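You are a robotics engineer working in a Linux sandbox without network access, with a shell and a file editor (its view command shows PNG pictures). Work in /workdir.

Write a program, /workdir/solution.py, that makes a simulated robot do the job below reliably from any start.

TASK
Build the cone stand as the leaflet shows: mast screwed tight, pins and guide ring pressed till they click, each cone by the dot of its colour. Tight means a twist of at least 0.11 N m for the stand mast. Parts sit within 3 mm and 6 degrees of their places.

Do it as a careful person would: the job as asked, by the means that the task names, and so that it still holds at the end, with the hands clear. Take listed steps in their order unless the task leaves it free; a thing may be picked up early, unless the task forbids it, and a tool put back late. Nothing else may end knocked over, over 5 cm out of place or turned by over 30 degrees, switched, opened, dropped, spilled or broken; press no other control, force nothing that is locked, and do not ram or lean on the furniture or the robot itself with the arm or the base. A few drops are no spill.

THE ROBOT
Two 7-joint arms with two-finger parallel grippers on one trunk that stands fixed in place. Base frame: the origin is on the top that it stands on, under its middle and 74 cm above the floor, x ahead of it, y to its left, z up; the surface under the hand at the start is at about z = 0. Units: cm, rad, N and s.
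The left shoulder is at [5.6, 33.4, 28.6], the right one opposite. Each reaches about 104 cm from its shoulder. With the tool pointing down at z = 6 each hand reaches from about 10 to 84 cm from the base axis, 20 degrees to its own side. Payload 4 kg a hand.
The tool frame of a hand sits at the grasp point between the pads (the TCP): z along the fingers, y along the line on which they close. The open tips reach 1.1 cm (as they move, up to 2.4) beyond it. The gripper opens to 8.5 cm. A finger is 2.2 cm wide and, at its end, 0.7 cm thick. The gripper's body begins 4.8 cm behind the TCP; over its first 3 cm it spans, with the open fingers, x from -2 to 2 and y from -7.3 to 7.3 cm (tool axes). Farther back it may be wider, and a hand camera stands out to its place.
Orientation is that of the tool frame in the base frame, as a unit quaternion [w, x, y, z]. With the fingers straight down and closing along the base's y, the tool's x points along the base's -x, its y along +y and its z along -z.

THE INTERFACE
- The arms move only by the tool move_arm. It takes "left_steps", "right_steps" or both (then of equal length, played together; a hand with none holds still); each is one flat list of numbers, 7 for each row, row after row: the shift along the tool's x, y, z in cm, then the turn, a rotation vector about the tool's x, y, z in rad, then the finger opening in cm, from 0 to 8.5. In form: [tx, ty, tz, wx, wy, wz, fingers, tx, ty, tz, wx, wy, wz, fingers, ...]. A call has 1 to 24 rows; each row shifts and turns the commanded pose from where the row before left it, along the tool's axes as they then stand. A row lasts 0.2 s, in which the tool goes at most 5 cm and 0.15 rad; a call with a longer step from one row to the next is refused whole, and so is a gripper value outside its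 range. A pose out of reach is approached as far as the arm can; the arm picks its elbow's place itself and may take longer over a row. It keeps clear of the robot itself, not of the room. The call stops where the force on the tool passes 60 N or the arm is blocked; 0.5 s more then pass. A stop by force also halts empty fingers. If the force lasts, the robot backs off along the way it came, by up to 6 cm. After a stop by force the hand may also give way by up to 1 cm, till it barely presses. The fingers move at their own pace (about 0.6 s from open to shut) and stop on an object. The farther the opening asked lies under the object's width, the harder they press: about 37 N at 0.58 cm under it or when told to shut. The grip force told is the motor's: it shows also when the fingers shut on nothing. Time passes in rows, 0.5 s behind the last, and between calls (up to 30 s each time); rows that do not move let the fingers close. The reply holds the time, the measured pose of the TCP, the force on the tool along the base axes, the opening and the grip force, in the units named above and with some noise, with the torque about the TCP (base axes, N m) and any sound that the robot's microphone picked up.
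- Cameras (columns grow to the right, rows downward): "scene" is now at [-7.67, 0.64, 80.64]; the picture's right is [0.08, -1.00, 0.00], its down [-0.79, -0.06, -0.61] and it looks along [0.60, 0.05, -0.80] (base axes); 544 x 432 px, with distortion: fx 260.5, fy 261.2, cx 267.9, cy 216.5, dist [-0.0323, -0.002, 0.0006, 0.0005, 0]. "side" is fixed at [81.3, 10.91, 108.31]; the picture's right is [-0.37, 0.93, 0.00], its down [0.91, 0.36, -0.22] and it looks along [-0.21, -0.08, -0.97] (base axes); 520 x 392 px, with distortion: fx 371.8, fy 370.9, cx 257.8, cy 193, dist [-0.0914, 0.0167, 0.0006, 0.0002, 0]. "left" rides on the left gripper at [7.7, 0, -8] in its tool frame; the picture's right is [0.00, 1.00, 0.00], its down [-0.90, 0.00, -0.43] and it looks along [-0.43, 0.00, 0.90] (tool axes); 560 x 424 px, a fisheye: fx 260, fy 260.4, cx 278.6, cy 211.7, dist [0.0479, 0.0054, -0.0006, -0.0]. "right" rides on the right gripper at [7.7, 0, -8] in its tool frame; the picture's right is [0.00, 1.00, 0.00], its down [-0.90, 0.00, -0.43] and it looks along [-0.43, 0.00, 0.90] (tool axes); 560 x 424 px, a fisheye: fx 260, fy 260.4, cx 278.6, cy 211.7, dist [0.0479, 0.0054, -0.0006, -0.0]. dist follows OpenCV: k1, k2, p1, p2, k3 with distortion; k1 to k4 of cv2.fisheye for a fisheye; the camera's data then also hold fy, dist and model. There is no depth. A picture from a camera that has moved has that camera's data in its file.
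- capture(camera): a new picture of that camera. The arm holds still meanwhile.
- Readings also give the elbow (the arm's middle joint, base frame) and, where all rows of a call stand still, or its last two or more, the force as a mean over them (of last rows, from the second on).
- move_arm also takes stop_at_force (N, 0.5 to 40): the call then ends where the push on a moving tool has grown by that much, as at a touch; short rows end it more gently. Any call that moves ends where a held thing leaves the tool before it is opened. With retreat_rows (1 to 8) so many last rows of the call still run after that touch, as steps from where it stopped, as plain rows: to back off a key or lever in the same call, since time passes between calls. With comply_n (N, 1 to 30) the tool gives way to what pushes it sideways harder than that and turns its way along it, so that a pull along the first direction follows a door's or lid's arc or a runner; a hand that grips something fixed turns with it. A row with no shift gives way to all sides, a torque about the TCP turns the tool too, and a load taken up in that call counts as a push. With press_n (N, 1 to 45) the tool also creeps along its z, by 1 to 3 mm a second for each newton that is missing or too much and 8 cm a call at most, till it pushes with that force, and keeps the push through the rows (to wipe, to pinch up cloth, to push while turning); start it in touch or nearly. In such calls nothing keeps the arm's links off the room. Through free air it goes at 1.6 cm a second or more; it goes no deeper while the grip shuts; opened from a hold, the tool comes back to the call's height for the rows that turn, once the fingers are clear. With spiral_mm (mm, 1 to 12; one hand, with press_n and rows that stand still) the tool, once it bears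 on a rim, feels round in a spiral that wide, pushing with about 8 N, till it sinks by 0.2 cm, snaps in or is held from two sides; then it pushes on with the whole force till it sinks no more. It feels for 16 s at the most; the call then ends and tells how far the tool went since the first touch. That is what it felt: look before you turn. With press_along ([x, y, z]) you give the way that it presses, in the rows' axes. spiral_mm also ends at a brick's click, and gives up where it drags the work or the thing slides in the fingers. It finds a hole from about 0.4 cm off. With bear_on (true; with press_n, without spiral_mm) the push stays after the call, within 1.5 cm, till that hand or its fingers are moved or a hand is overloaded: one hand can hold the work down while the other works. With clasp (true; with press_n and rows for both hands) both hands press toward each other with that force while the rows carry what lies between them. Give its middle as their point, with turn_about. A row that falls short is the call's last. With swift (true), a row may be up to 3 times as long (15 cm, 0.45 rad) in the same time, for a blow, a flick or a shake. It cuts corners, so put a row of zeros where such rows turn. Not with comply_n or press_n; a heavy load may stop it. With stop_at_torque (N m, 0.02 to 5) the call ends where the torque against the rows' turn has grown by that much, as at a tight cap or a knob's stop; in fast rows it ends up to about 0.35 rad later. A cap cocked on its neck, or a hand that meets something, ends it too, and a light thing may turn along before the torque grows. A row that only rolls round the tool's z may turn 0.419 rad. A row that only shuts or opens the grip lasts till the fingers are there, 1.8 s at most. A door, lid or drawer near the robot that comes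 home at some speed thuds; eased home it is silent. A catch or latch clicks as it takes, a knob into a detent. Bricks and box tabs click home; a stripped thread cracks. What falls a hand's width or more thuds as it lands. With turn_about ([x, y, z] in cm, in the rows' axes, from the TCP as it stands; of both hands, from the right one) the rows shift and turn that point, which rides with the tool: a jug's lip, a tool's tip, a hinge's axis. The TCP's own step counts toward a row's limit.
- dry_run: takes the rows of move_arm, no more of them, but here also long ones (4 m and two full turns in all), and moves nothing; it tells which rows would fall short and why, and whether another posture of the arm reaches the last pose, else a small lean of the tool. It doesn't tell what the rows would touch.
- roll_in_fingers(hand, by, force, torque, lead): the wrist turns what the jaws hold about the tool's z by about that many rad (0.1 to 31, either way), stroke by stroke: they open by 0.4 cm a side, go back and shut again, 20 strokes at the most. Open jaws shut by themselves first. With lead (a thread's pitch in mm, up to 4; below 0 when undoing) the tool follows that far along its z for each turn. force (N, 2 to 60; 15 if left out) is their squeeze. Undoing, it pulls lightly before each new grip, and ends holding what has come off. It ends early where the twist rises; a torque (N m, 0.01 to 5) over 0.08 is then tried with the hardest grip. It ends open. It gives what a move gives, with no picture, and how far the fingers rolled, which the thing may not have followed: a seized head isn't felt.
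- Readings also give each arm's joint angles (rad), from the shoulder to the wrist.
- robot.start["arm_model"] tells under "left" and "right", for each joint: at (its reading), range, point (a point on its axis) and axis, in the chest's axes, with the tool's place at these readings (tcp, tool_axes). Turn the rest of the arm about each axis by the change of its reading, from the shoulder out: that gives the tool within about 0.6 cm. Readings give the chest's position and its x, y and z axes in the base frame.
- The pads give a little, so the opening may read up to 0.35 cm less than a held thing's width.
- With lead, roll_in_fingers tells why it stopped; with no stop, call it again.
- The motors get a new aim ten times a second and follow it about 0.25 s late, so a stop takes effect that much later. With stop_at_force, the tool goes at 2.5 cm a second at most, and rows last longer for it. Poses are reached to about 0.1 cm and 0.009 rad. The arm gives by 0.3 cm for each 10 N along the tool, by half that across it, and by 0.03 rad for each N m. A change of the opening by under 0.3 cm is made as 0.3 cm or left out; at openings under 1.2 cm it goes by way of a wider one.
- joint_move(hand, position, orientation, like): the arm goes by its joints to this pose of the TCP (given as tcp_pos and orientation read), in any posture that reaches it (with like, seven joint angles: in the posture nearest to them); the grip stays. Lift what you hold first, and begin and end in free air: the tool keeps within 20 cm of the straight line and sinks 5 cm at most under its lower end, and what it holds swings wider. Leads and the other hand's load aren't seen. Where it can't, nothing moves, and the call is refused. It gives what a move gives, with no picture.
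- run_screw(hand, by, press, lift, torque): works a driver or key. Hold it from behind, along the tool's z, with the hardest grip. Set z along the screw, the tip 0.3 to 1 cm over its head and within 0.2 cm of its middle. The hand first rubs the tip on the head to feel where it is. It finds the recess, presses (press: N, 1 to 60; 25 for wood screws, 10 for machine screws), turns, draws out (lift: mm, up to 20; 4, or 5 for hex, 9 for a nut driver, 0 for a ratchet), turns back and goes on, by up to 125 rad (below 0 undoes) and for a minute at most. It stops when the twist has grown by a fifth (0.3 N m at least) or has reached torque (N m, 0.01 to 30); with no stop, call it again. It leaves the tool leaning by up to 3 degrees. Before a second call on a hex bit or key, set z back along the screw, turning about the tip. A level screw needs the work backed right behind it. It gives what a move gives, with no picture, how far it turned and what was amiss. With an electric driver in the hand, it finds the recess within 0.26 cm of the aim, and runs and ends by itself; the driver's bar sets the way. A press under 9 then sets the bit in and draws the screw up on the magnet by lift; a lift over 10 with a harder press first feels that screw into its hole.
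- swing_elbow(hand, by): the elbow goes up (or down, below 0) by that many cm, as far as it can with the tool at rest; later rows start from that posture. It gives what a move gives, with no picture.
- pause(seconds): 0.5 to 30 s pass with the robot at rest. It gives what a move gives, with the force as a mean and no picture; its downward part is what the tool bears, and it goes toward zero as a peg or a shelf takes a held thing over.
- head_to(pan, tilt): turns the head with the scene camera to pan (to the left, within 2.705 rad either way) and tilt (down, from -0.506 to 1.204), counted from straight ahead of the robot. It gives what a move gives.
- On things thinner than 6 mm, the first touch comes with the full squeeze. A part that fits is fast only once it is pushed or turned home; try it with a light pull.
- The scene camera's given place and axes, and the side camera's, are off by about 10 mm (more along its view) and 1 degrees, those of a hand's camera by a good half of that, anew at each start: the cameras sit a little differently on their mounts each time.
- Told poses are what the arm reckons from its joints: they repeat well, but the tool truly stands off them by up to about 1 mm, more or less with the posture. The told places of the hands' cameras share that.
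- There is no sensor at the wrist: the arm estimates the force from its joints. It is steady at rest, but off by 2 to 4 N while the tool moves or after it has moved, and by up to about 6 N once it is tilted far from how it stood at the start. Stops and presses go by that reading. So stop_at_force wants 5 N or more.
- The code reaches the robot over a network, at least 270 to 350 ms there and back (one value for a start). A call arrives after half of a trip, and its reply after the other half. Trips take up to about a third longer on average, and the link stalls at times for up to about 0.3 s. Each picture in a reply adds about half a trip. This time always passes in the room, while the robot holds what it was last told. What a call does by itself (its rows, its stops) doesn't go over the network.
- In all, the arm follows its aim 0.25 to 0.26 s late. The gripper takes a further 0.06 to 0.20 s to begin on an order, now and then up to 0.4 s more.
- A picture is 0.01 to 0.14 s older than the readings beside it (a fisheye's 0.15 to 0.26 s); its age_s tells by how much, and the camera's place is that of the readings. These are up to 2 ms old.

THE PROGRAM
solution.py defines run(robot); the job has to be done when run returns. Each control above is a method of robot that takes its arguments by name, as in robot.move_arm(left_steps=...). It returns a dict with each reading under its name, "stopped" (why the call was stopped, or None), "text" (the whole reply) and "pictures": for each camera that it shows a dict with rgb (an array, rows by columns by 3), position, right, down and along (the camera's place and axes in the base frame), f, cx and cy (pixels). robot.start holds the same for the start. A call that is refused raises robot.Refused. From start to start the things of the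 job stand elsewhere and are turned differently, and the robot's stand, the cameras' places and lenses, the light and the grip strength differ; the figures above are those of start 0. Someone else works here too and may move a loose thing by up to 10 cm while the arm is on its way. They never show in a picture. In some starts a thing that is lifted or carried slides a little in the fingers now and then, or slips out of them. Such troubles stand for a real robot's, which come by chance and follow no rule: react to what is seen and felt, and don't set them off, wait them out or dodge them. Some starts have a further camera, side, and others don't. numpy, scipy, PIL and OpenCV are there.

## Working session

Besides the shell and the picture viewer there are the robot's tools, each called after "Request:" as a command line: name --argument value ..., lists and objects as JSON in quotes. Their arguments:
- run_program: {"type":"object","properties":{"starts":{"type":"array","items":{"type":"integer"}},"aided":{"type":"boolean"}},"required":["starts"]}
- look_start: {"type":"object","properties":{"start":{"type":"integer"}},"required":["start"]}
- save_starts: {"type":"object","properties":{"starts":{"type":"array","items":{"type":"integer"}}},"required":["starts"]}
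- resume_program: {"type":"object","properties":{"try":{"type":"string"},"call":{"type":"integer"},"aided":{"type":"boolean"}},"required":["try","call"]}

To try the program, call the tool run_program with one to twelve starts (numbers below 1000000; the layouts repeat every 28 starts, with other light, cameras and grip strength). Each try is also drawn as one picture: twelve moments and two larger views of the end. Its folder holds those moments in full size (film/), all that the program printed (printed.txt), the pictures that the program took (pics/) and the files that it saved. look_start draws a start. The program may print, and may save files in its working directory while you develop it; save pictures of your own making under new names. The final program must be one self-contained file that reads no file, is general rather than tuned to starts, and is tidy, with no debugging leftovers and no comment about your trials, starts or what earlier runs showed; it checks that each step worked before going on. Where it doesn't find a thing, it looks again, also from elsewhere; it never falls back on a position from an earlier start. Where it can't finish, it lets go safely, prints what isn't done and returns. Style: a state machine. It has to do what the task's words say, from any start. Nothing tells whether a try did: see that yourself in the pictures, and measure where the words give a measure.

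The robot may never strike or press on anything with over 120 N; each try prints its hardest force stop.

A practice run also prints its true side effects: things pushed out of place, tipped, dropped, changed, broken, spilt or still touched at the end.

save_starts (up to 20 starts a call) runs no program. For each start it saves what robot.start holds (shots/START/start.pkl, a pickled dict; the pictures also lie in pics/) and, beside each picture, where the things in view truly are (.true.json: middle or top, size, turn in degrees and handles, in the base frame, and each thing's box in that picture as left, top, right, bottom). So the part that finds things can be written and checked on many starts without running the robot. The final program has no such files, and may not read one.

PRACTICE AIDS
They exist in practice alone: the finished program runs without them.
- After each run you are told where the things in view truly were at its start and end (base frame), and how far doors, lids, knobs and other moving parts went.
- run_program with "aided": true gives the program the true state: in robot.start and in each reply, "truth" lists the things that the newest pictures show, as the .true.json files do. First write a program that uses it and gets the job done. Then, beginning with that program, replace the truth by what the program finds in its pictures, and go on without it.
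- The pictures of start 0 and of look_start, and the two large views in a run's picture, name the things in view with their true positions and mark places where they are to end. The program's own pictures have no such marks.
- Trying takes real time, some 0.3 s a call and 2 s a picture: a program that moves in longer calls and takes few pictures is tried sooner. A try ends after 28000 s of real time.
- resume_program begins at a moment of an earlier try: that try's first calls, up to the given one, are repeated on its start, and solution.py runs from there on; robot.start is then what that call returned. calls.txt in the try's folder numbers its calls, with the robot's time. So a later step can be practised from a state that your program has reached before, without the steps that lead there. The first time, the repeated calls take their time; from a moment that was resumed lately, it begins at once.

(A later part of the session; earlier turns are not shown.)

```bash
cd /workdir; cat src/c_search.py src/d_planning.py
```

```text
# ---------------------------------------------------------------------------- searching

def evidence(views, look, points):
    """How well each set of points (last but one axis) fits the material, over all views."""
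    total, count = 0.0, 0.3 * points.shape[-2]
    for view in views:
        pixels = view.project(points)
        weight = view.shows(pixels) * np.minimum(0.16 / view.pixel_size(points), 1) ** 2
        total = total + (view.read(view.look(look), pixels) * weight).sum(-1)
        count = count + weight.sum(-1)
    return total / count


def attitudes(kind, fallen):
    """The ways a part may rest, as groups of poses over the origin that share their height."""
    if kind is RING:
        return [] if fallen else [[Pose(TRAY_FLOOR * Z, turn(yaw * Z)) for yaw in angles(72)[:18]]]
    if kind is MAST:
        rests = [(CRADLE_AXIS, 0.0)] if not fallen else [kind.lying]
    elif fallen:
        rests = [(kind.lying[0] + level, kind.lying[1]) for level in (0.2, BASE_TOP)]
    else:
        return [[Pose((PIN_IN_RACK if kind is PIN else TRAY_FLOOR) * Z)]]
    return [[Pose(height * Z, turn(yaw * Z) @ turn((np.pi / 2 - rise) * Y))
             for yaw in angles(int(7 * kind.length))] for height, rise in rests]


def seeds(views, look, height, limit):
    """Places at this height that have the material's colour in most views, the clearest first."""
    points = [np.zeros((0, 3))]
    for view in views:
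        rows, columns = np.nonzero((view.look(look) * view.usable)[::2, ::2] > 0.5)
        rays = view.rays(2.0 * np.c_[columns, rows])
        rays = rays[rays[:, 2] < -0.3]
        points.append(view.camera.p + rays * (height - view.camera.p[2]) / rays[:, 2:])
    points = np.unique(np.round(np.vstack(points) / 0.35), axis=0) * [0.35, 0.35, 0] + height * Z
    points = points[(points[:, 0] > 0) & (norm(points) < 100)]
    scores = evidence(views, look, points[:, None])
    order = np.argsort(-scores)[:limit]
    return points[order[scores[order] > 0.3]]


def guesses(views, kind, fallen, known):
    """Rough poses of parts of this kind other than the known ones, the likeliest first."""
    solid, found = kind.solids[0], []
    for group in attitudes(kind, fallen):
        centres = seeds(views, solid.look, group[0].at(solid.middle)[2], 6000)
        for part in known:
            centres = centres[(cdist(centres, part.balls[:, :3]) - part.balls[:, 3]).min(1) > 0.3]
        if len(group) > 1:
            centres = centres[::1 + len(centres) * len(group) // 12000]
        turns = np.array([pose.R for pose in group])

        def probe(look, points):
            offsets = (points - solid.middle * Z) @ turns.transpose(0, 2, 1)
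            return evidence(views, look, centres[:, None, None] + offsets)

        scores = probe(solid.look, solid.inside) - 0.6 * probe(solid.look, solid.around)
        if len(group) > 1:
            scores = scores * (0.15 + probe("edge", kind.rims))
        for i in np.flatnonzero(scores.max(1, initial=0) > 0.08):
            R = turns[scores[i].argmax()]
            found.append((scores[i].max(), centres[i], Pose(centres[i] - solid.middle * R[:, 2], R)))
    kept = []
    for _, centre, pose in sorted(found, key=lambda entry: -entry[0]):
        if all(norm(centre - other) > solid.r.max() + 0.8 for other in kept):
            kept.append(centre)
            yield pose


def fit_resting(views, part, others, slack):
    """Refits a loose part that may be off by about slack; also gives the share of matching outline."""
    standing = part.upright
    tilt = 0.004 if standing else 0.02
    yaw = 0.1 if part.kind is RING or not standing else 1e-3
    height = slack if len(views) > 1 else 0.05
    return fit_part(views, part.kind, part.pose, others, [slack, slack, height, tilt, tilt, yaw])


def presence(views, part, others):
    """In how many views a part's place can be seen, and how well its colour fills that place."""
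    seen, fill = np.array([filling(view, part, others) for view in views]).T
    seen = ramp(seen, 0.2, 0.8) * [view.pixel_size(part.centre) < 0.24 for view in views]
    return seen.sum(), fill @ seen / max(seen.sum(), 1e-9)


def facing_views(views, part, others, count=5):
    """The views that show a part best."""
    worth = [filling(view, part, others)[0] / view.pixel_size(part.centre) for view in views]
    return [views[i] for i in np.argsort(worth)[::-1][:count] if worth[i] > 0.3 * max(worth)]


def confirmed(views, part, others):
    """The part at its refitted pose if two views or more bear it out, else None."""
    views = facing_views(views, part, others)
    if len(views) < 2:
        return None
    part, share = fit_resting(views, part, others, 0.5)
    seen, fill = presence(views, part, others)
    lowest = (part.balls[:, 2] - part.balls[:, 3]).min()
    return part if seen > 1.3 and fill > 0.45 and share > 0.5 and -1.5 < lowest < 2.5 else None


def find_parts(views, known, allowed):
    """Adds the parts of the kit that are missing from known, as far as the views show them."""
    parts = list(known)
    for fallen in (False, True):
        for kind in (*CONES.values(), HOLDER, PIN, RING, MAST):
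            missing = KIT[kind] - sum(part.kind is kind for part in parts)
            if not missing:
                continue
            poses = (pose for pose in guesses(views, kind, fallen, parts) if allowed(pose.p))
            for pose in itertools.islice(poses, 2 * missing + 5):
                part = confirmed(views, Part(kind, pose), parts)
                if part and not any(overlap(part, other) for other in parts):
                    parts.append(part)
                    missing -= 1
                    if not missing:
                        break
    return parts


def overlap(part, other):
    return (cdist(part.balls[:, :3], other.balls[:, :3])
            < 0.6 * (part.balls[:, 3:] + other.balls[:, 3]) - 0.2).any()


def find_leaflet(view, base):
    """The pose of the leaflet's stand, from its outline against the bare table, and its score."""
    sheet = vec(*[(x, -9.65 + 14.85 * t, 26.5 * t) for x in (-19.5, -10, 0, 10, 19.5) for t in (0.04, 0.5, 0.96)],
                *[(x, y, 0) for x in (-19.5, 0, 19.5) for y in (0, 8.2)])
    beside = vec(*[(x, -9.65 + 14.85 * t, 26.5 * t) for x in (-23, 23) for t in (0, 0.5, 1)],
                 *[(x, y, 0) for x in (-23, 23) for y in (0, 9)],
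                 *[(x, y, 0) for x in (-20, -10, 0, 10, 20) for y in (-11.5, 11.5)])
    table = view.look("table")

    def best(xs, ys, yaws):
        places = np.stack(np.meshgrid(xs, ys, 0), -1).reshape(-1, 1, 3)
        places = places[norm(places[:, 0] - base.p) > 20]
        results = []
        for yaw in yaws:
            R = turn(yaw * Z)
            inner, outer = view.project(places + sheet @ R.T), view.project(places + beside @ R.T)
            scores = ((view.shows(inner) - view.read(table, inner)).mean(1) ** 3
                      * view.read(table, outer).mean(1))
            results.append((scores.max(), *places[scores.argmax(), 0, :2], yaw))
        return max(results)

    _, x, y, yaw = best(np.arange(4, 70, 1.5), np.arange(-55, 55, 1.5), angles(60))
    steps = np.linspace(-1, 1, 9)
    score, *place = best(x + 2 * steps, y + 2 * steps, yaw + 0.1 * steps)
    return level_pose(place), score


# ---------------------------------------------------------------------------- room to move

UPPER_ARM, FOREARM, WRIST = 42.1, 31.4, 30.95
SHOULDERS = {"left": vec(5.6, 33.4, 28.6), "right": vec(5.6, -33.4, 28.6)}
ROBOT_BALLS = vec(*[(5.6, side * 33.2, z, 6.5) for side in (-1, 1) for z in range(2, 30, 4)],
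                  *[(0, 0, z, 5.0) for z in range(2, 60, 4)])
TRAVEL_GAP = 2.4


class Obstacles:
    """Groups of balls (x, y, z, radius) and convex blocks (their planes) to keep clear of."""

    def __init__(self, groups, blocks):
        self.groups, self.blocks = groups, blocks

    def gaps(self, balls):
        """For each set of balls, the narrowest gap between it and any obstacle, up to 5."""
        centres, radii = balls.reshape(-1, 4)[:, :3], balls[..., 3].ravel()
        nearest = radii + 5
        middles = np.array([group[:, :3].mean(0) for group in self.groups])
        for group, middle, away in zip(self.groups, middles, cdist(middles, centres)):
            near = away - (norm(group[:, :3] - middle) + group[:, 3]).max() < nearest
            distances = (cdist(group[:, :3], centres[near]) - group[:, 3:]).min(0)
            nearest[near] = np.minimum(nearest[near], distances)
        for planes in self.blocks:
            nearest = np.minimum(nearest, (planes[:, :3] @ centres.T + planes[:, 3:]).max(0))
        return (nearest - radii).reshape(balls.shape[:-1]).min(-1)


def block(corners, padding=0.0):
    """Planes along the faces of a convex body, and more of them that round off its edges."""
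    faces = np.unique(ConvexHull(corners).equations[:, :3].round(4), axis=0)
    normals = np.vstack([faces, Z])
    sums = np.array([a + b + c for a, b, c in itertools.combinations_with_replacement(normals, 3)])
    normals = unit(sums[norm(sums) > 0.3])
    return np.c_[normals, -(corners @ normals.T).max(0) - padding]


def below(height):
    return vec((0, 0, 1, -height))


def rotations(q):
    """Tool rotations of coordinates (x, y, z, lean about x, lean about y, yaw)."""
    return turn(q[:, 3:] * [1, 1, 0]) @ turn(q[:, 5:] * Z) @ DOWN


def poses_of(q):
    return [Pose(p, R) for p, R in zip(q[:, :3], rotations(q))]


def between(start, end, step, turn_step):
    """Evenly spaced coordinates after start, up to end."""
    change = end - start
    count = int(max(norm(change[:3]) / step, (norm(change[3:5]) + abs(change[5])) / turn_step)) + 1
    return start + np.linspace(0, 1, count + 1)[1:, None] * change


class Arm:
    """Where an arm can go. Yaw is unwrapped so that the wrist never passes its stop."""

    def __init__(self, name):
        self.shoulder = SHOULDERS[name]
        self.side = np.sign(self.shoulder[1])

    def facing(self, p, axis):
        """The yaw at which the wrist is untwisted, with the camera away from the shoulder."""
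        return bearing(p - WRIST * axis - self.shoulder) + np.pi

    def coordinates(self, poses, twist=0.0):
        p, R = np.array([pose.p for pose in poses]), np.array([pose.R for pose in poses])
        lean = swing(-Z, R[:, :, 2])
        yaw = bearing((turn(-lean) @ R @ DOWN)[:, :, 0])
        near = self.facing(p, R[:, :, 2]) + twist
        return np.c_[p, lean[:, :2], near + wrap(yaw - near)]

    def twist(self, q):
        return q[:, 5] - self.facing(q[:, :3], rotations(q)[:, :, 2])

    def elbow(self, wrist, swivel):
        span = np.clip(norm(wrist - self.shoulder), 15, UPPER_ARM + FOREARM - 0.5)[:, None]
        along = unit(wrist - self.shoulder)
        out = self.side * unit(np.cross(Z, along))
        up = self.side * np.cross(along, out)
        foot = (span ** 2 + UPPER_ARM ** 2 - FOREARM ** 2) / (2 * span)
        return (self.shoulder + foot * along
                + np.sqrt(UPPER_ARM ** 2 - foot ** 2) * (np.cos(swivel) * up + np.sin(swivel) * out))

    def strain(self, q):
        """0 in a comfortable posture, 1 at the limit of the arm's reach or of a wrist joint."""
        axis = rotations(q)[:, :, 2]
        wrist = q[:, :3] - WRIST * axis
        span = norm(wrist - self.shoulder)
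        bend = np.arccos(np.sum(unit(wrist - self.elbow(wrist, 0.4)) * axis, -1).clip(-1, 1))
        twist = abs(q[:, 5] - self.facing(q[:, :3], axis))
        return np.max([(span - 65) / 7.0, (36 - span) / 9, (bend - 1.7) / 0.3, (twist - 1.8) / 0.8,
                       (abs(bearing(wrist - self.shoulder)) - 1.5) / 0.7, 0 * span], 0)

    def balls(self, q, tool_balls, elbow=None):
        """Balls that fill the hand and the arm's links in each of these postures."""
        R = rotations(q)
        wrist = q[:, :3] - WRIST * R[:, :, 2]
        centres, radii = [q[:, None, :3] + tool_balls[:, :3] @ R.transpose(0, 2, 1)], [tool_balls[:, 3]]
        share = np.linspace(0, 0.75, 4)[:, None]
        for joint in [self.elbow(wrist, s) for s in (0.0, 0.8)] if elbow is None else [elbow[None]]:
            for end in (wrist, self.shoulder):
                centres.append(joint[:, None] + 0.8 * share * (end - joint)[:, None])
                radii.append(np.full(4, 5.0))
        centres = np.concatenate(centres, 1)
        return np.concatenate([centres, np.concatenate(radii)[:, None] + 0 * centres[..., :1]], -1)

    def stance(self, poses, sweep, tool_balls, obstacles):
        """Costs of working at each pose and along sweep from it; infinite where that can't be done."""
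        q = self.coordinates(poses)
        shares = np.linspace(0, 1, int(norm(sweep) / 2.5) + 2)
        samples = q[:, None] + shares[:, None] * np.r_[sweep, 0, 0, 0]
        strain = self.strain(samples.reshape(-1, 6)).reshape(len(q), -1).max(1)
        costs = np.full(len(q), np.inf)
        headroom = np.where(tool_balls[:, 3] < 1, 0.0, np.clip(-0.3 * tool_balls[:, 2], 1.2, 7))
        for i in np.flatnonzero(strain < 1):
            balls = self.balls(samples[i], tool_balls)
            tool = balls[:, :len(tool_balls)]
            gap = obstacles.gaps(balls).min()
            if gap > 0.25 and np.all(tool[..., 2] - tool[..., 3] >= headroom):
                costs[i] = 3 * strain[i] ** 2 + 6 * ramp(gap, 2.0, 0.25) ** 2 + ramp(gap, 5, 2) / 2
        return costs


class Router:
    """Finds clear ways between two postures by growing a tree from each of them."""

    SCALE = vec(1, 1, 1, 16, 16, 6)

    def __init__(self, arm, start, goal, tool_balls, obstacles):
        self.arm, self.tool_balls, self.obstacles = arm, tool_balls, obstacles
        self.ends = np.array([start, goal])
        gaps = obstacles.gaps(arm.balls(self.ends, tool_balls))
        self.end_gaps, self.end_strains = np.minimum(gaps, 0.7 * gaps) - 0.1, arm.strain(self.ends)
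        self.random = np.random.default_rng(0)

    def clear(self, q):
        """Near an end, as little room will do as there is at that end."""
        level = self.SCALE * [1, 1, 0.1, 1, 1, 1]
        away = cdist(q * level, self.ends * level)
        free = self.arm.strain(q) <= np.maximum((self.end_strains + 0.15 - 0.004 * away).max(1), 1)
        need = np.minimum((self.end_gaps + 0.1 * away).min(1), TRAVEL_GAP)
        if free.any():
            free[free] = self.obstacles.gaps(self.arm.balls(q[free], self.tool_balls)) >= need[free]
        return free

    def joined(self, a, b):
        return self.clear(between(a, b, 1.2, 0.1)).all()

    def length(self, path):
        return norm(np.diff(path, axis=0) * self.SCALE).sum() + 3 * len(path)

    def grow(self, tree, target):
        """Extends the nearest branch toward the target; returns it and whether it got there."""
        branch = tree[norm((np.array([branch[-1] for branch in tree]) - target) * self.SCALE).argmin()]
        q = between(branch[-1], target, 1.2, 0.1)
        count = np.r_[self.clear(q), False].argmin()
        if count == len(q) or count > 2:
            branch = branch + [q[-1] if count == len(q) else q[count - 2]]
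            tree.append(branch)
        return branch, count == len(q)

    def connect(self):
        trees = [[[end]] for end in self.ends]
        for i in range(600):
            near, far = trees[i % 2], trees[1 - i % 2]
            origin = near[self.random.integers(len(near))][-1]
            turning = self.random.random() ** 2
            scatter = self.random.normal(size=6) * [12, 12, 6, 0.3 * turning, 0.3 * turning, 1.2 * turning]
            branch, _ = self.grow(near, origin + (scatter if i % 6 > 1 else 0) + vec(0, 0, self.random.uniform(0, 14), 0, 0, 0))
            other, met = self.grow(far, branch[-1])
            if met:
                return (branch + other[-2::-1])[::1 - 2 * (i % 2)]
        return None

    def shortened(self, path):
        for _ in range(25 * (len(path) - 2)):
            i, j = np.sort(self.random.integers(len(path) - 1, size=2))
            s, t = np.clip(self.random.uniform([-0.6, 0], [1, 1.6]), 0, 1)
            a, b = path[i] + s * (path[i + 1] - path[i]), path[j] + t * (path[j + 1] - path[j])
            trial = path[:i + 1] + [a] * bool(s > 0) + [b] * bool(t < 1) + path[j + 1:]
            if i < j and self.length(trial) < self.length(path) - 0.3 and self.joined(a, b):
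                path = trial
        return path

    def routes(self):
        """Lists of postures from start to goal, short ones first."""
        if self.joined(*self.ends):
            yield list(self.ends)
        for _ in range(2):
            paths = itertools.takewhile(bool, (self.connect() for _ in range(3)))
            yield from sorted(map(self.shortened, paths), key=self.length)


# ---------------------------------------------------------------------------- grasps

def grasp_pose(kind, height, lean):
    """The tool in a part's frame, with the pads' middle at this height and leaning about their axis."""
    R = turn(lean * Y) @ DOWN
    return Pose(height * Z - (tip_reach(kind.grip_width) - PAD_LENGTH / 2) * R[:, 2], R)


def spun(pose, spins):
    return [pose @ Pose(R=turn(spin * Z)) for spin in spins]


def seat_spins(kind):
    """The turns about its axis that leave an upright part looking the same."""
    return angles(4 if kind is RING else 24)


def grasps(part, height, lean):
    """Ways to take a part at this lean: the tool in the part's frame, and the tool's poses for it."""
    kind = part.kind
    grasp = grasp_pose(kind, height, lean)
    if kind is RING:
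        grasp = Pose(R=turn(np.pi / 4 * Z)) @ grasp
    if part.upright:
        yield grasp, [pose @ grasp for pose in spun(part.pose, seat_spins(kind))]
        return
    level = Pose(part.pose.p, turn(bearing(part.pose.axis) * Z) @ turn(part.pose.tilt * Y))
    support = max(part.pose.at(height)[2] - kind.lying[0] - height * np.sin(kind.lying[1]), 0)
    for frame in spun(level, [0, -0.25, 0.25, np.pi, np.pi - 0.25, np.pi + 0.25]):
        tool = frame @ grasp
        if tool.axis[2] > -0.45:
            continue
        corners = vec(*[(x, side * (opening / 2 + 0.7), tip_reach(opening)) for x in (-1.1, 1.1)
                        for side in (-1, 1) for opening in (kind.grip_width, kind.opening)])
        rise = max(min(support, TRAY_FLOOR) + 0.18 - tool.apply(corners)[:, 2].min(), 0)
        upward = Z - tool.R[2, 1] * tool.R[:, 1]
        tool = tool.shifted(rise * upward / upward[2])
        pad = frame.local(tool.apply(vec(*[(x, 0, tip_reach(kind.grip_width)) for x in (-1.1, 1.1)])))
        if (np.sign(lean) * pad[:, 0]).min() < -0.15:
            yield frame.inverse() @ tool, [tool]
```

```bash
cd /workdir; cat src/e_hand.py; cat dev_tail.py; cat tu.py
```

```text
# ---------------------------------------------------------------------------- the hands

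class Setback(Exception):
    """A step did not go as planned."""


class Link:
    """The robot and its latest readings."""

    def __init__(self, robot):
        self.robot, self.readings = robot, robot.start

    def call(self, control, **arguments):
        try:
            self.readings = getattr(self.robot, control)(**arguments)
        except self.robot.Refused as refusal:
            raise Setback(f"{control} was refused: {refusal}") from refusal
        return self.readings

    def picture(self, camera):
        return self.robot.capture(camera=camera)["pictures"][camera]


class Hand(Arm):
    def __init__(self, link, name):
        super().__init__(name)
        self.link, self.name = link, name
        self.mount = CAMERA_MOUNT
        self.asked = min(self.opening, 8.5)
        self.load = None                    # the part in the fingers, posed in the tool frame
        self.camera_offset = told_camera(link.readings["pictures"][name]).p - (self.pose @ CAMERA_MOUNT).p
        self.parking = Pose((26, 56 * self.side, 33), turn((np.pi + 0.8 * self.side) * Z) @ DOWN)

    def reading(self, name):
        return self.link.readings[f"{self.name}_{name}"]

    @property
    def pose(self):
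        return Pose(self.reading("tcp_pos"), Rotation.from_quat(np.roll(self.reading("orientation"), -1)).as_matrix())

    @property
    def opening(self):
        return self.reading("opening")

    @property
    def here(self):
        return self.coordinates([self.pose], -self.side * self.reading("joint angles")[6])[0]

    @property
    def carried(self):
        """The load, posed in the robot's frame."""
        return Part(self.load.kind, self.pose @ self.load.pose)

    @property
    def holding(self):
        return self.asked == 0 and self.opening > 0.4

    def closes_on(self, width):
        self.grip(0)
        return abs(self.opening - width) < 0.45

    def tool_balls(self):
        if self.load:
            return np.vstack([gripper_balls(self.opening), self.load.balls])
        return np.unique(np.vstack([gripper_balls(self.opening), gripper_balls(self.asked)]), axis=0)

    def body(self):
        return self.balls(self.here[None], self.tool_balls(), np.array(self.reading("elbow")))[0]

    def look(self):
        picture = self.link.picture(self.name)
        tool = told_camera(picture).shifted(-self.camera_offset) @ CAMERA_MOUNT.inverse()
        return View(picture, self, tool, self.opening)

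    def steps(self, poses):
        """The rows that lead from where the tool is through these poses."""
        moves = [a.inverse() @ b for a, b in zip([self.pose] + poses, poses)]
        rows = [[*move.p, *Rotation.from_matrix(move.R).as_rotvec(), self.asked] for move in moves]
        return {f"{self.name}_steps": np.ravel(rows).tolist()}

    def follow(self, poses, **options):
        """Moves through the poses. Returns whether a touch that was asked for ended the move."""
        for i in range(0, len(poses), 24):
            stopped = self.link.call("move_arm", **self.steps(poses[i:i + 24]), **options)["stopped"]
            if self.load and not self.holding:
                raise Setback(f"the {self.load.kind.name} has left the fingers")
            if stopped and not options:
                raise Setback(f"the {self.name} arm was stopped: {stopped}")
            if stopped:
                return True
        return False

    def glide(self, goal, step=2.0, **options):
        """Goes straight to a nearby pose."""
        start = self.here
        end = self.coordinates([goal], self.twist(start[None])[0])[0]
        return self.follow(poses_of(between(start, end, step, 0.1)), **options)

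    def shift(self, shift, step=2.0, **options):
        return self.glide(self.pose.shifted(shift), step, **options)

    def settle(self, goal, point=np.zeros(3)):
        """Goes to a nearby pose and corrects until this point of the tool frame is exactly there."""
        for _ in range(5):
            self.glide(goal, 1.5)
            miss = self.pose.apply(point) - goal.apply(point)
            if norm(miss * [1, 1, 0.3]) < 0.035 and norm(self.pose.axis - goal.axis) < 0.007:
                break

    def in_reach(self, route):
        count = 24 // (len(route) - 1)
        q = np.vstack([np.linspace(a, b, count + 1)[1:] for a, b in zip(route, route[1:])])
        try:
            return "fall short" not in self.link.robot.dry_run(**self.steps(poses_of(q)))["text"]
        except self.link.robot.Refused:
            return False

    def travel(self, goal, obstacles):
        """Goes round the obstacles to a pose."""
        router = Router(self, self.here, self.coordinates([goal])[0], self.tool_balls(), obstacles)
        route = next(filter(self.in_reach, router.routes()), None)
        if route is None:
            raise Setback(f"the {self.name} hand finds no clear way to {goal.p.round()}")
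        legs = [between(a, b, 3.0 if self.load else 4.3, 0.13) for a, b in zip(route, route[1:])]
        self.follow(poses_of(np.vstack([np.vstack([leg, leg[-1]]) for leg in legs])))
        if norm(self.pose.p - goal.p) > 1.0 or norm(self.pose.R - goal.R).max() > 0.08:
            raise Setback(f"the {self.name} hand fell short of {goal.p.round()}")

    def grip(self, opening):
        self.asked = opening
        self.follow([self.pose] * 2)

    def press(self, force, rows=6, **options):
        """Pushes straight down on the spot; returns whether something snapped in."""
        self.follow([self.pose] * rows, press_n=force, press_along=(-self.pose.R[2]).tolist(), **options)
        return any(sound in str(self.link.readings.get("heard")) for sound in ("snap", "click"))

    def viewpoint(self, aim, distance, obstacles, twist=None):
        """A pose from which the hand's camera looks at aim from this distance, or None."""
        sight = CAMERA_MOUNT.p + distance * vec(-0.3, 0, 0.954)
        across = unit(np.cross(aim - self.shoulder, Z))
        leans = np.repeat([0, 0.3, 0.6, -0.3], 16)
        turns = turn(leans[:, None] * across) @ turn(np.tile(angles(16), 4)[:, None] * Z) @ DOWN
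        poses = [Pose(aim - R @ sight, R) for R in turns]
        q = self.coordinates(poses)
        costs = self.stance(poses, 0 * Z, self.tool_balls(), obstacles) + 2 * abs(leans)
        costs += 0.3 * abs(q[:, 5] - self.here[5]) if twist is None else 3 * abs(self.twist(q) - twist)
        return poses[costs.argmin()] if np.isfinite(costs.min()) else None


# ======== development only
import pickle, time, traceback, sys
def dump_pose(p): return None if p is None else (p.p.copy(), p.R.copy())
class Recorder:
    def __init__(s, robot):
        s.r = robot; s.start = robot.start; s.Refused = robot.Refused; s.job = None; s.state = ''; s.t = 0
        s.log = [('start', {}, s.slim(robot.start), None)]
    def slim(s, r):
        r = dict(r)
        if 'pictures' in r: r['pictures'] = {c: {k: v for k, v in p.items() if k != 'rgb'} for c, p in r['pictures'].items()}
        return r
    def belief(s):
        j = s.job; b = j.bench
        return dict(state=s.state, base=dump_pose(b.base), leaflet=dump_pose(b.leaflet), hand=j.hand and j.hand.name,
                    slot=j.slot and (j.slot.kind.name, j.slot.place), parts=[(p.kind.name, dump_pose(p.pose), bool(p.slot)) for p in b.parts],
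                    hands={h.name: dict(mount=dump_pose(h.mount), offset=h.camera_offset, opening=h.opening, load=h.load and (h.load.kind.name, dump_pose(h.load.pose))) for h in j.hands})
    def __getattr__(s, name):
        def f(**kw):
            bel = s.belief()
            try:
                r = getattr(s.r, name)(**kw)
            except s.Refused as e:
                s.log.append((name, kw, 'REFUSED ' + str(e), bel)); print('REFUSED', name, e); raise
            s.log.append((name, kw, s.slim(r), bel)); s.t = r.get('time_s', s.t)
            opts = {k: v for k, v in kw.items() if 'steps' not in k and 'along' not in k}
            j = s.job; info = ''
            if name == 'move_arm' and s.state in DETAIL and j.hand.load and j.hand.name + '_steps' in kw:
                old, j.link.readings = j.link.readings, r
                c = j.bench.base.inverse() @ j.hand.carried.pose
                info = f'at {P3(c.p - j.slot.place)} ax {np.round(c.axis[:2], 3).tolist()} F {j.hand.reading("contact_force")} op {j.hand.opening}'
                j.link.readings = old
            if info or r.get('stopped') or r.get('heard'):
                print(f'      [{len(s.log)-1}] {name}', opts or '', str(r.get('stopped') or '').replace('stopped in ', '').replace('the force on the tool changed by as much as was asked; the commanded pose is now the measured one', 'touch')[:150], r.get('heard') or '', info)
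            if name == 'dry_run' and 'fall short' in r['text']: print('      dry', r['text'][:200])
            return r
        return f
DETAIL = ('align', 'insert', 'click')
def P3(v): return np.round(v, 2).tolist()
def deg(R): return np.round(np.degrees(Rotation.from_matrix(R).as_rotvec()), 1).tolist()
def instrument(rec):
    def wrap_state(name):
        f = getattr(Job, name)
        def g(self):
            t = time.process_time(); rec.state = name
            try: return f(self)
            finally:
                h = self.hand; b = self.bench; info = ''
                if name == 'choose' and self.plan: p = self.plan; info = f'{p.part.kind.name} at {P3(p.part.centre)} {p.hand.name} cost {p.cost:.1f} lean {np.degrees(np.pi-p.grasp.tilt):.0f} -> {P3(self.slot.pose(b.base).p)}'
                if name in ('overlook', 'calibrate') and b.base: info = f'base {P3(b.base.p)} {np.degrees(b.base.yaw):.1f} leaflet {P3(b.leaflet.p)} {np.degrees(b.leaflet.yaw):.0f}'
                if name == 'survey': info = ' | '.join(f'{p.kind.name[:4]} {np.round(p.centre,1).tolist()}' + ('' if p.upright else 'L') for p in b.loose())
                if name == 'approach': info = f'{P3(self.plan.part.centre)}'
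                if name in ('grasp', 'hand_over', 'align') and h.load: info = f'op {h.opening} in hand {P3(h.load.pose.p)} axis {np.round(h.load.pose.axis,3).tolist()} base {P3(b.base.p)} {np.degrees(b.base.yaw):.1f}'
                print(f'{rec.t:6.0f}s [{len(rec.log)-1}] cpu {time.process_time()-t:4.1f} {name} {info}')
        g.__name__ = name
        setattr(Job, name, g)
    for n in 'overlook calibrate survey choose approach grasp hand_over carry steady align insert click screw release verify recover give_up finish set_down inspect relocate'.split():
        if hasattr(Job, n): wrap_state(n)
    fp = fit_part
    def fit_logged(views, kind, pose, *a, **k):
        part, share = fp(views, kind, pose, *a, **k)
        caller = traceback.extract_stack()[-2].name
        if rec.state != 'survey': print(f'      fit {caller} {kind.name} share {share:.2f} moved {P3(part.pose.at(kind.grip_height)-pose.at(kind.grip_height))} {deg(part.pose.R@pose.R.T)}')
        return part, share
    globals()['fit_part'] = fit_logged
def run(robot):
    rec = Recorder(robot); instrument(rec); t = time.time()
    try: rec.job = Job(rec); rec.job.run()
    except Exception: traceback.print_exc(file=sys.stdout)
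    finally:
        print(f'wall {time.time()-t:.0f} cpu {time.process_time():.0f}')
        if type(robot).__name__ != "Mock": pickle.dump(rec.log, open('log.pkl', 'wb'))
import pickle,glob,json,sys,time
from sol import *
class H:  # stand-in for a hand
    def __init__(s): s.mount=CAMERA_MOUNT
def qR(q): return Rotation.from_quat([q[1],q[2],q[3],q[0]]).as_matrix()
OFF={'left':vec(0.019,-0.013,0.022),'right':vec(-0.074,-0.1,-0.096)}
def mk(pic,hand,opening,off):
    t=told_camera(pic).shifted(-off)@CAMERA_MOUNT.inverse()
    return View(pic,hand,t,opening)
def old(f,h,hand,op=None):
    pic,r=pickle.load(open(f,'rb')); return mk(pic,hand,r.get(h+'_opening',8.5) if op is None else op,OFF[h])
def start(s):
    d=pickle.load(open(f'shots/{s}/start.pkl','rb')); V={}
    for c,p in d['pictures'].items():
        if c in('left','right'): V[c]=View(p,H(),Pose(d[c+'_tcp_pos'],qR(d[c+'_orientation'])),8.5)
        else: V[c]=View(p)
    th={}
    for f in glob.glob(f'shots/{s}/pics/*.true.json'):
        for t in json.load(open(f))['things']: th[(t['name'],tuple(t['centre']))]=t
    return d,V,list(th.values())
def draw(v,parts,others=(),sc=2,mask=True,box=None):
    im=np.clip(v.rgb*(1 if not mask else (0.75+0.25*v.usable[...,None]))+(0 if not mask else (1-v.usable[...,None])*np.array([0,40,0])),0,255).astype(np.uint8)
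    im=cv2.resize(im,None,fx=sc,fy=sc,interpolation=cv2.INTER_CUBIC)
    allp=[]
    for p in parts:
        for pts,n,o,w,sw in part_edges(v,p,[q for q in list(parts)+list(others) if q is not p],2):
            u=v.project(pts); allp.append(u)
            for a,oo,ww in zip(u,o,w):
                cv2.circle(im,tuple(((a+0.5)*sc*8-4).astype(int)),6,(0,255,0) if ww>0.2 and abs(oo)<1.1 else (255,0,0),-1,shift=3)
    if box and allp and len(np.vstack(allp)):
        c=(np.vstack(allp).min(0)+np.vstack(allp).max(0))/2*sc
        im=cv2.getRectSubPix(im,(box,box),tuple(map(float,c)))
    return im
def save(ims,cols,f='v.png'):
    Hh=max(i.shape[0] for i in ims);W=max(i.shape[1] for i in ims)
    ims=[cv2.copyMakeBorder(i,0,Hh-i.shape[0],0,W-i.shape[1],0) for i in ims]
    while len(ims)%cols: ims.append(np.zeros_like(ims[0]))
    cv2.imwrite(f,np.vstack([np.hstack(ims[i:i+cols]) for i in range(0,len(ims),cols)])[:,:,::-1])
def hands0():
    out={}
    for h in ('left','right'):
        hd=H(); vs=[old(f'runs/004_start0/cal_{h}_{i}.pkl',h,hd) for i in range(9)]
        b,sc=find_base(vs[0]); b,n=fit_base(vs[0],b,[])
        m,b,e=fit_mount(vs,[base_marks(v,b,[],0.6) for v in vs],b); hd.mount=m; out[h]=hd
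    return out
def truth_parts(th):
    out=[]
    for t in th:
        n=t['name']; c=vec(*t['centre'])
        if 'rayon' in n: out.append(Part(CONES[n.split()[0]],Pose(c-5*Z)))
        elif 'holder' in n: out.append(Part(HOLDER,Pose(c-2.1*Z)))
        elif 'pin' in n: out.append(Part(PIN,Pose(c-4.4*Z)))
        elif 'ring' in n: out.append(Part(RING,Pose(c-1.35*Z,turn(np.radians(t['yaw'])*Z))))
        elif 'mast' in n:
            a=heading(np.radians(t['yaw'])-np.pi/2); out.append(Part(MAST,Pose(c-10.6*a,turn(swing(Z,a)))))
    return out
def mounts0():
    out={}
    for h,m in pickle.load(open('mounts0.pkl','rb')).items():
        out[h]=H(); out[h].mount=m
    return out
def profile_view(v,part,rmax=3.0,res=0.01,pad=0.8):
    """picture resampled on the plane through the axis that faces the camera"""
    e=part.pose.local(v.camera.p); side=heading(bearing(e)+np.pi/2)
    hs=np.arange(part.kind.length+pad,-pad,-res); rs=np.arange(-rmax,rmax,res)
    pts=hs[:,None,None]*Z+rs[None,:,None]*side
    im=np.clip(255*(v.read(v.rgb,v.project(part.pose.apply(pts)),cv2.INTER_CUBIC).clip(0,255)/255)**0.6,0,255).astype(np.uint8).copy()
    for s in part.kind.solids:
        for sg in(-1,1):
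            cv2.polylines(im,[np.c_[(sg*s.r+rmax)/res,(hs[0]-s.h)/res].astype(np.int32)],False,(255,0,0),1)
    return im
import os
def pics_of(run):
    out=[]
    for f in sorted(glob.glob(f'runs/{run}/pics/*.png'),key=lambda f:int(os.path.basename(f).split('_')[0])):
        n,c=os.path.basename(f)[:-4].split('_')
        p=json.load(open(f[:-4]+'.json')); p['rgb']=cv2.imread(f)[:,:,::-1].copy(); out.append((int(n),c,p))
    return out
def raw_views(run,s,count=None):
    d,V,th=start(s); hands={}; off={}
    for h in('left','right'):
        hands[h]=H(); hands[h].name=h
        off[h]=told_camera(d['pictures'][h]).p-(Pose(d[h+'_tcp_pos'],qR(d[h+'_orientation']))@CAMERA_MOUNT).p
    vs=[]
    for n,c,p in pics_of(run):
        if n and c in hands:
            v=mk(p,hands[c],8.5,off[c]); v.n=n; vs.append(v)
            if len(vs)==count: break
    return vs,hands,th
```

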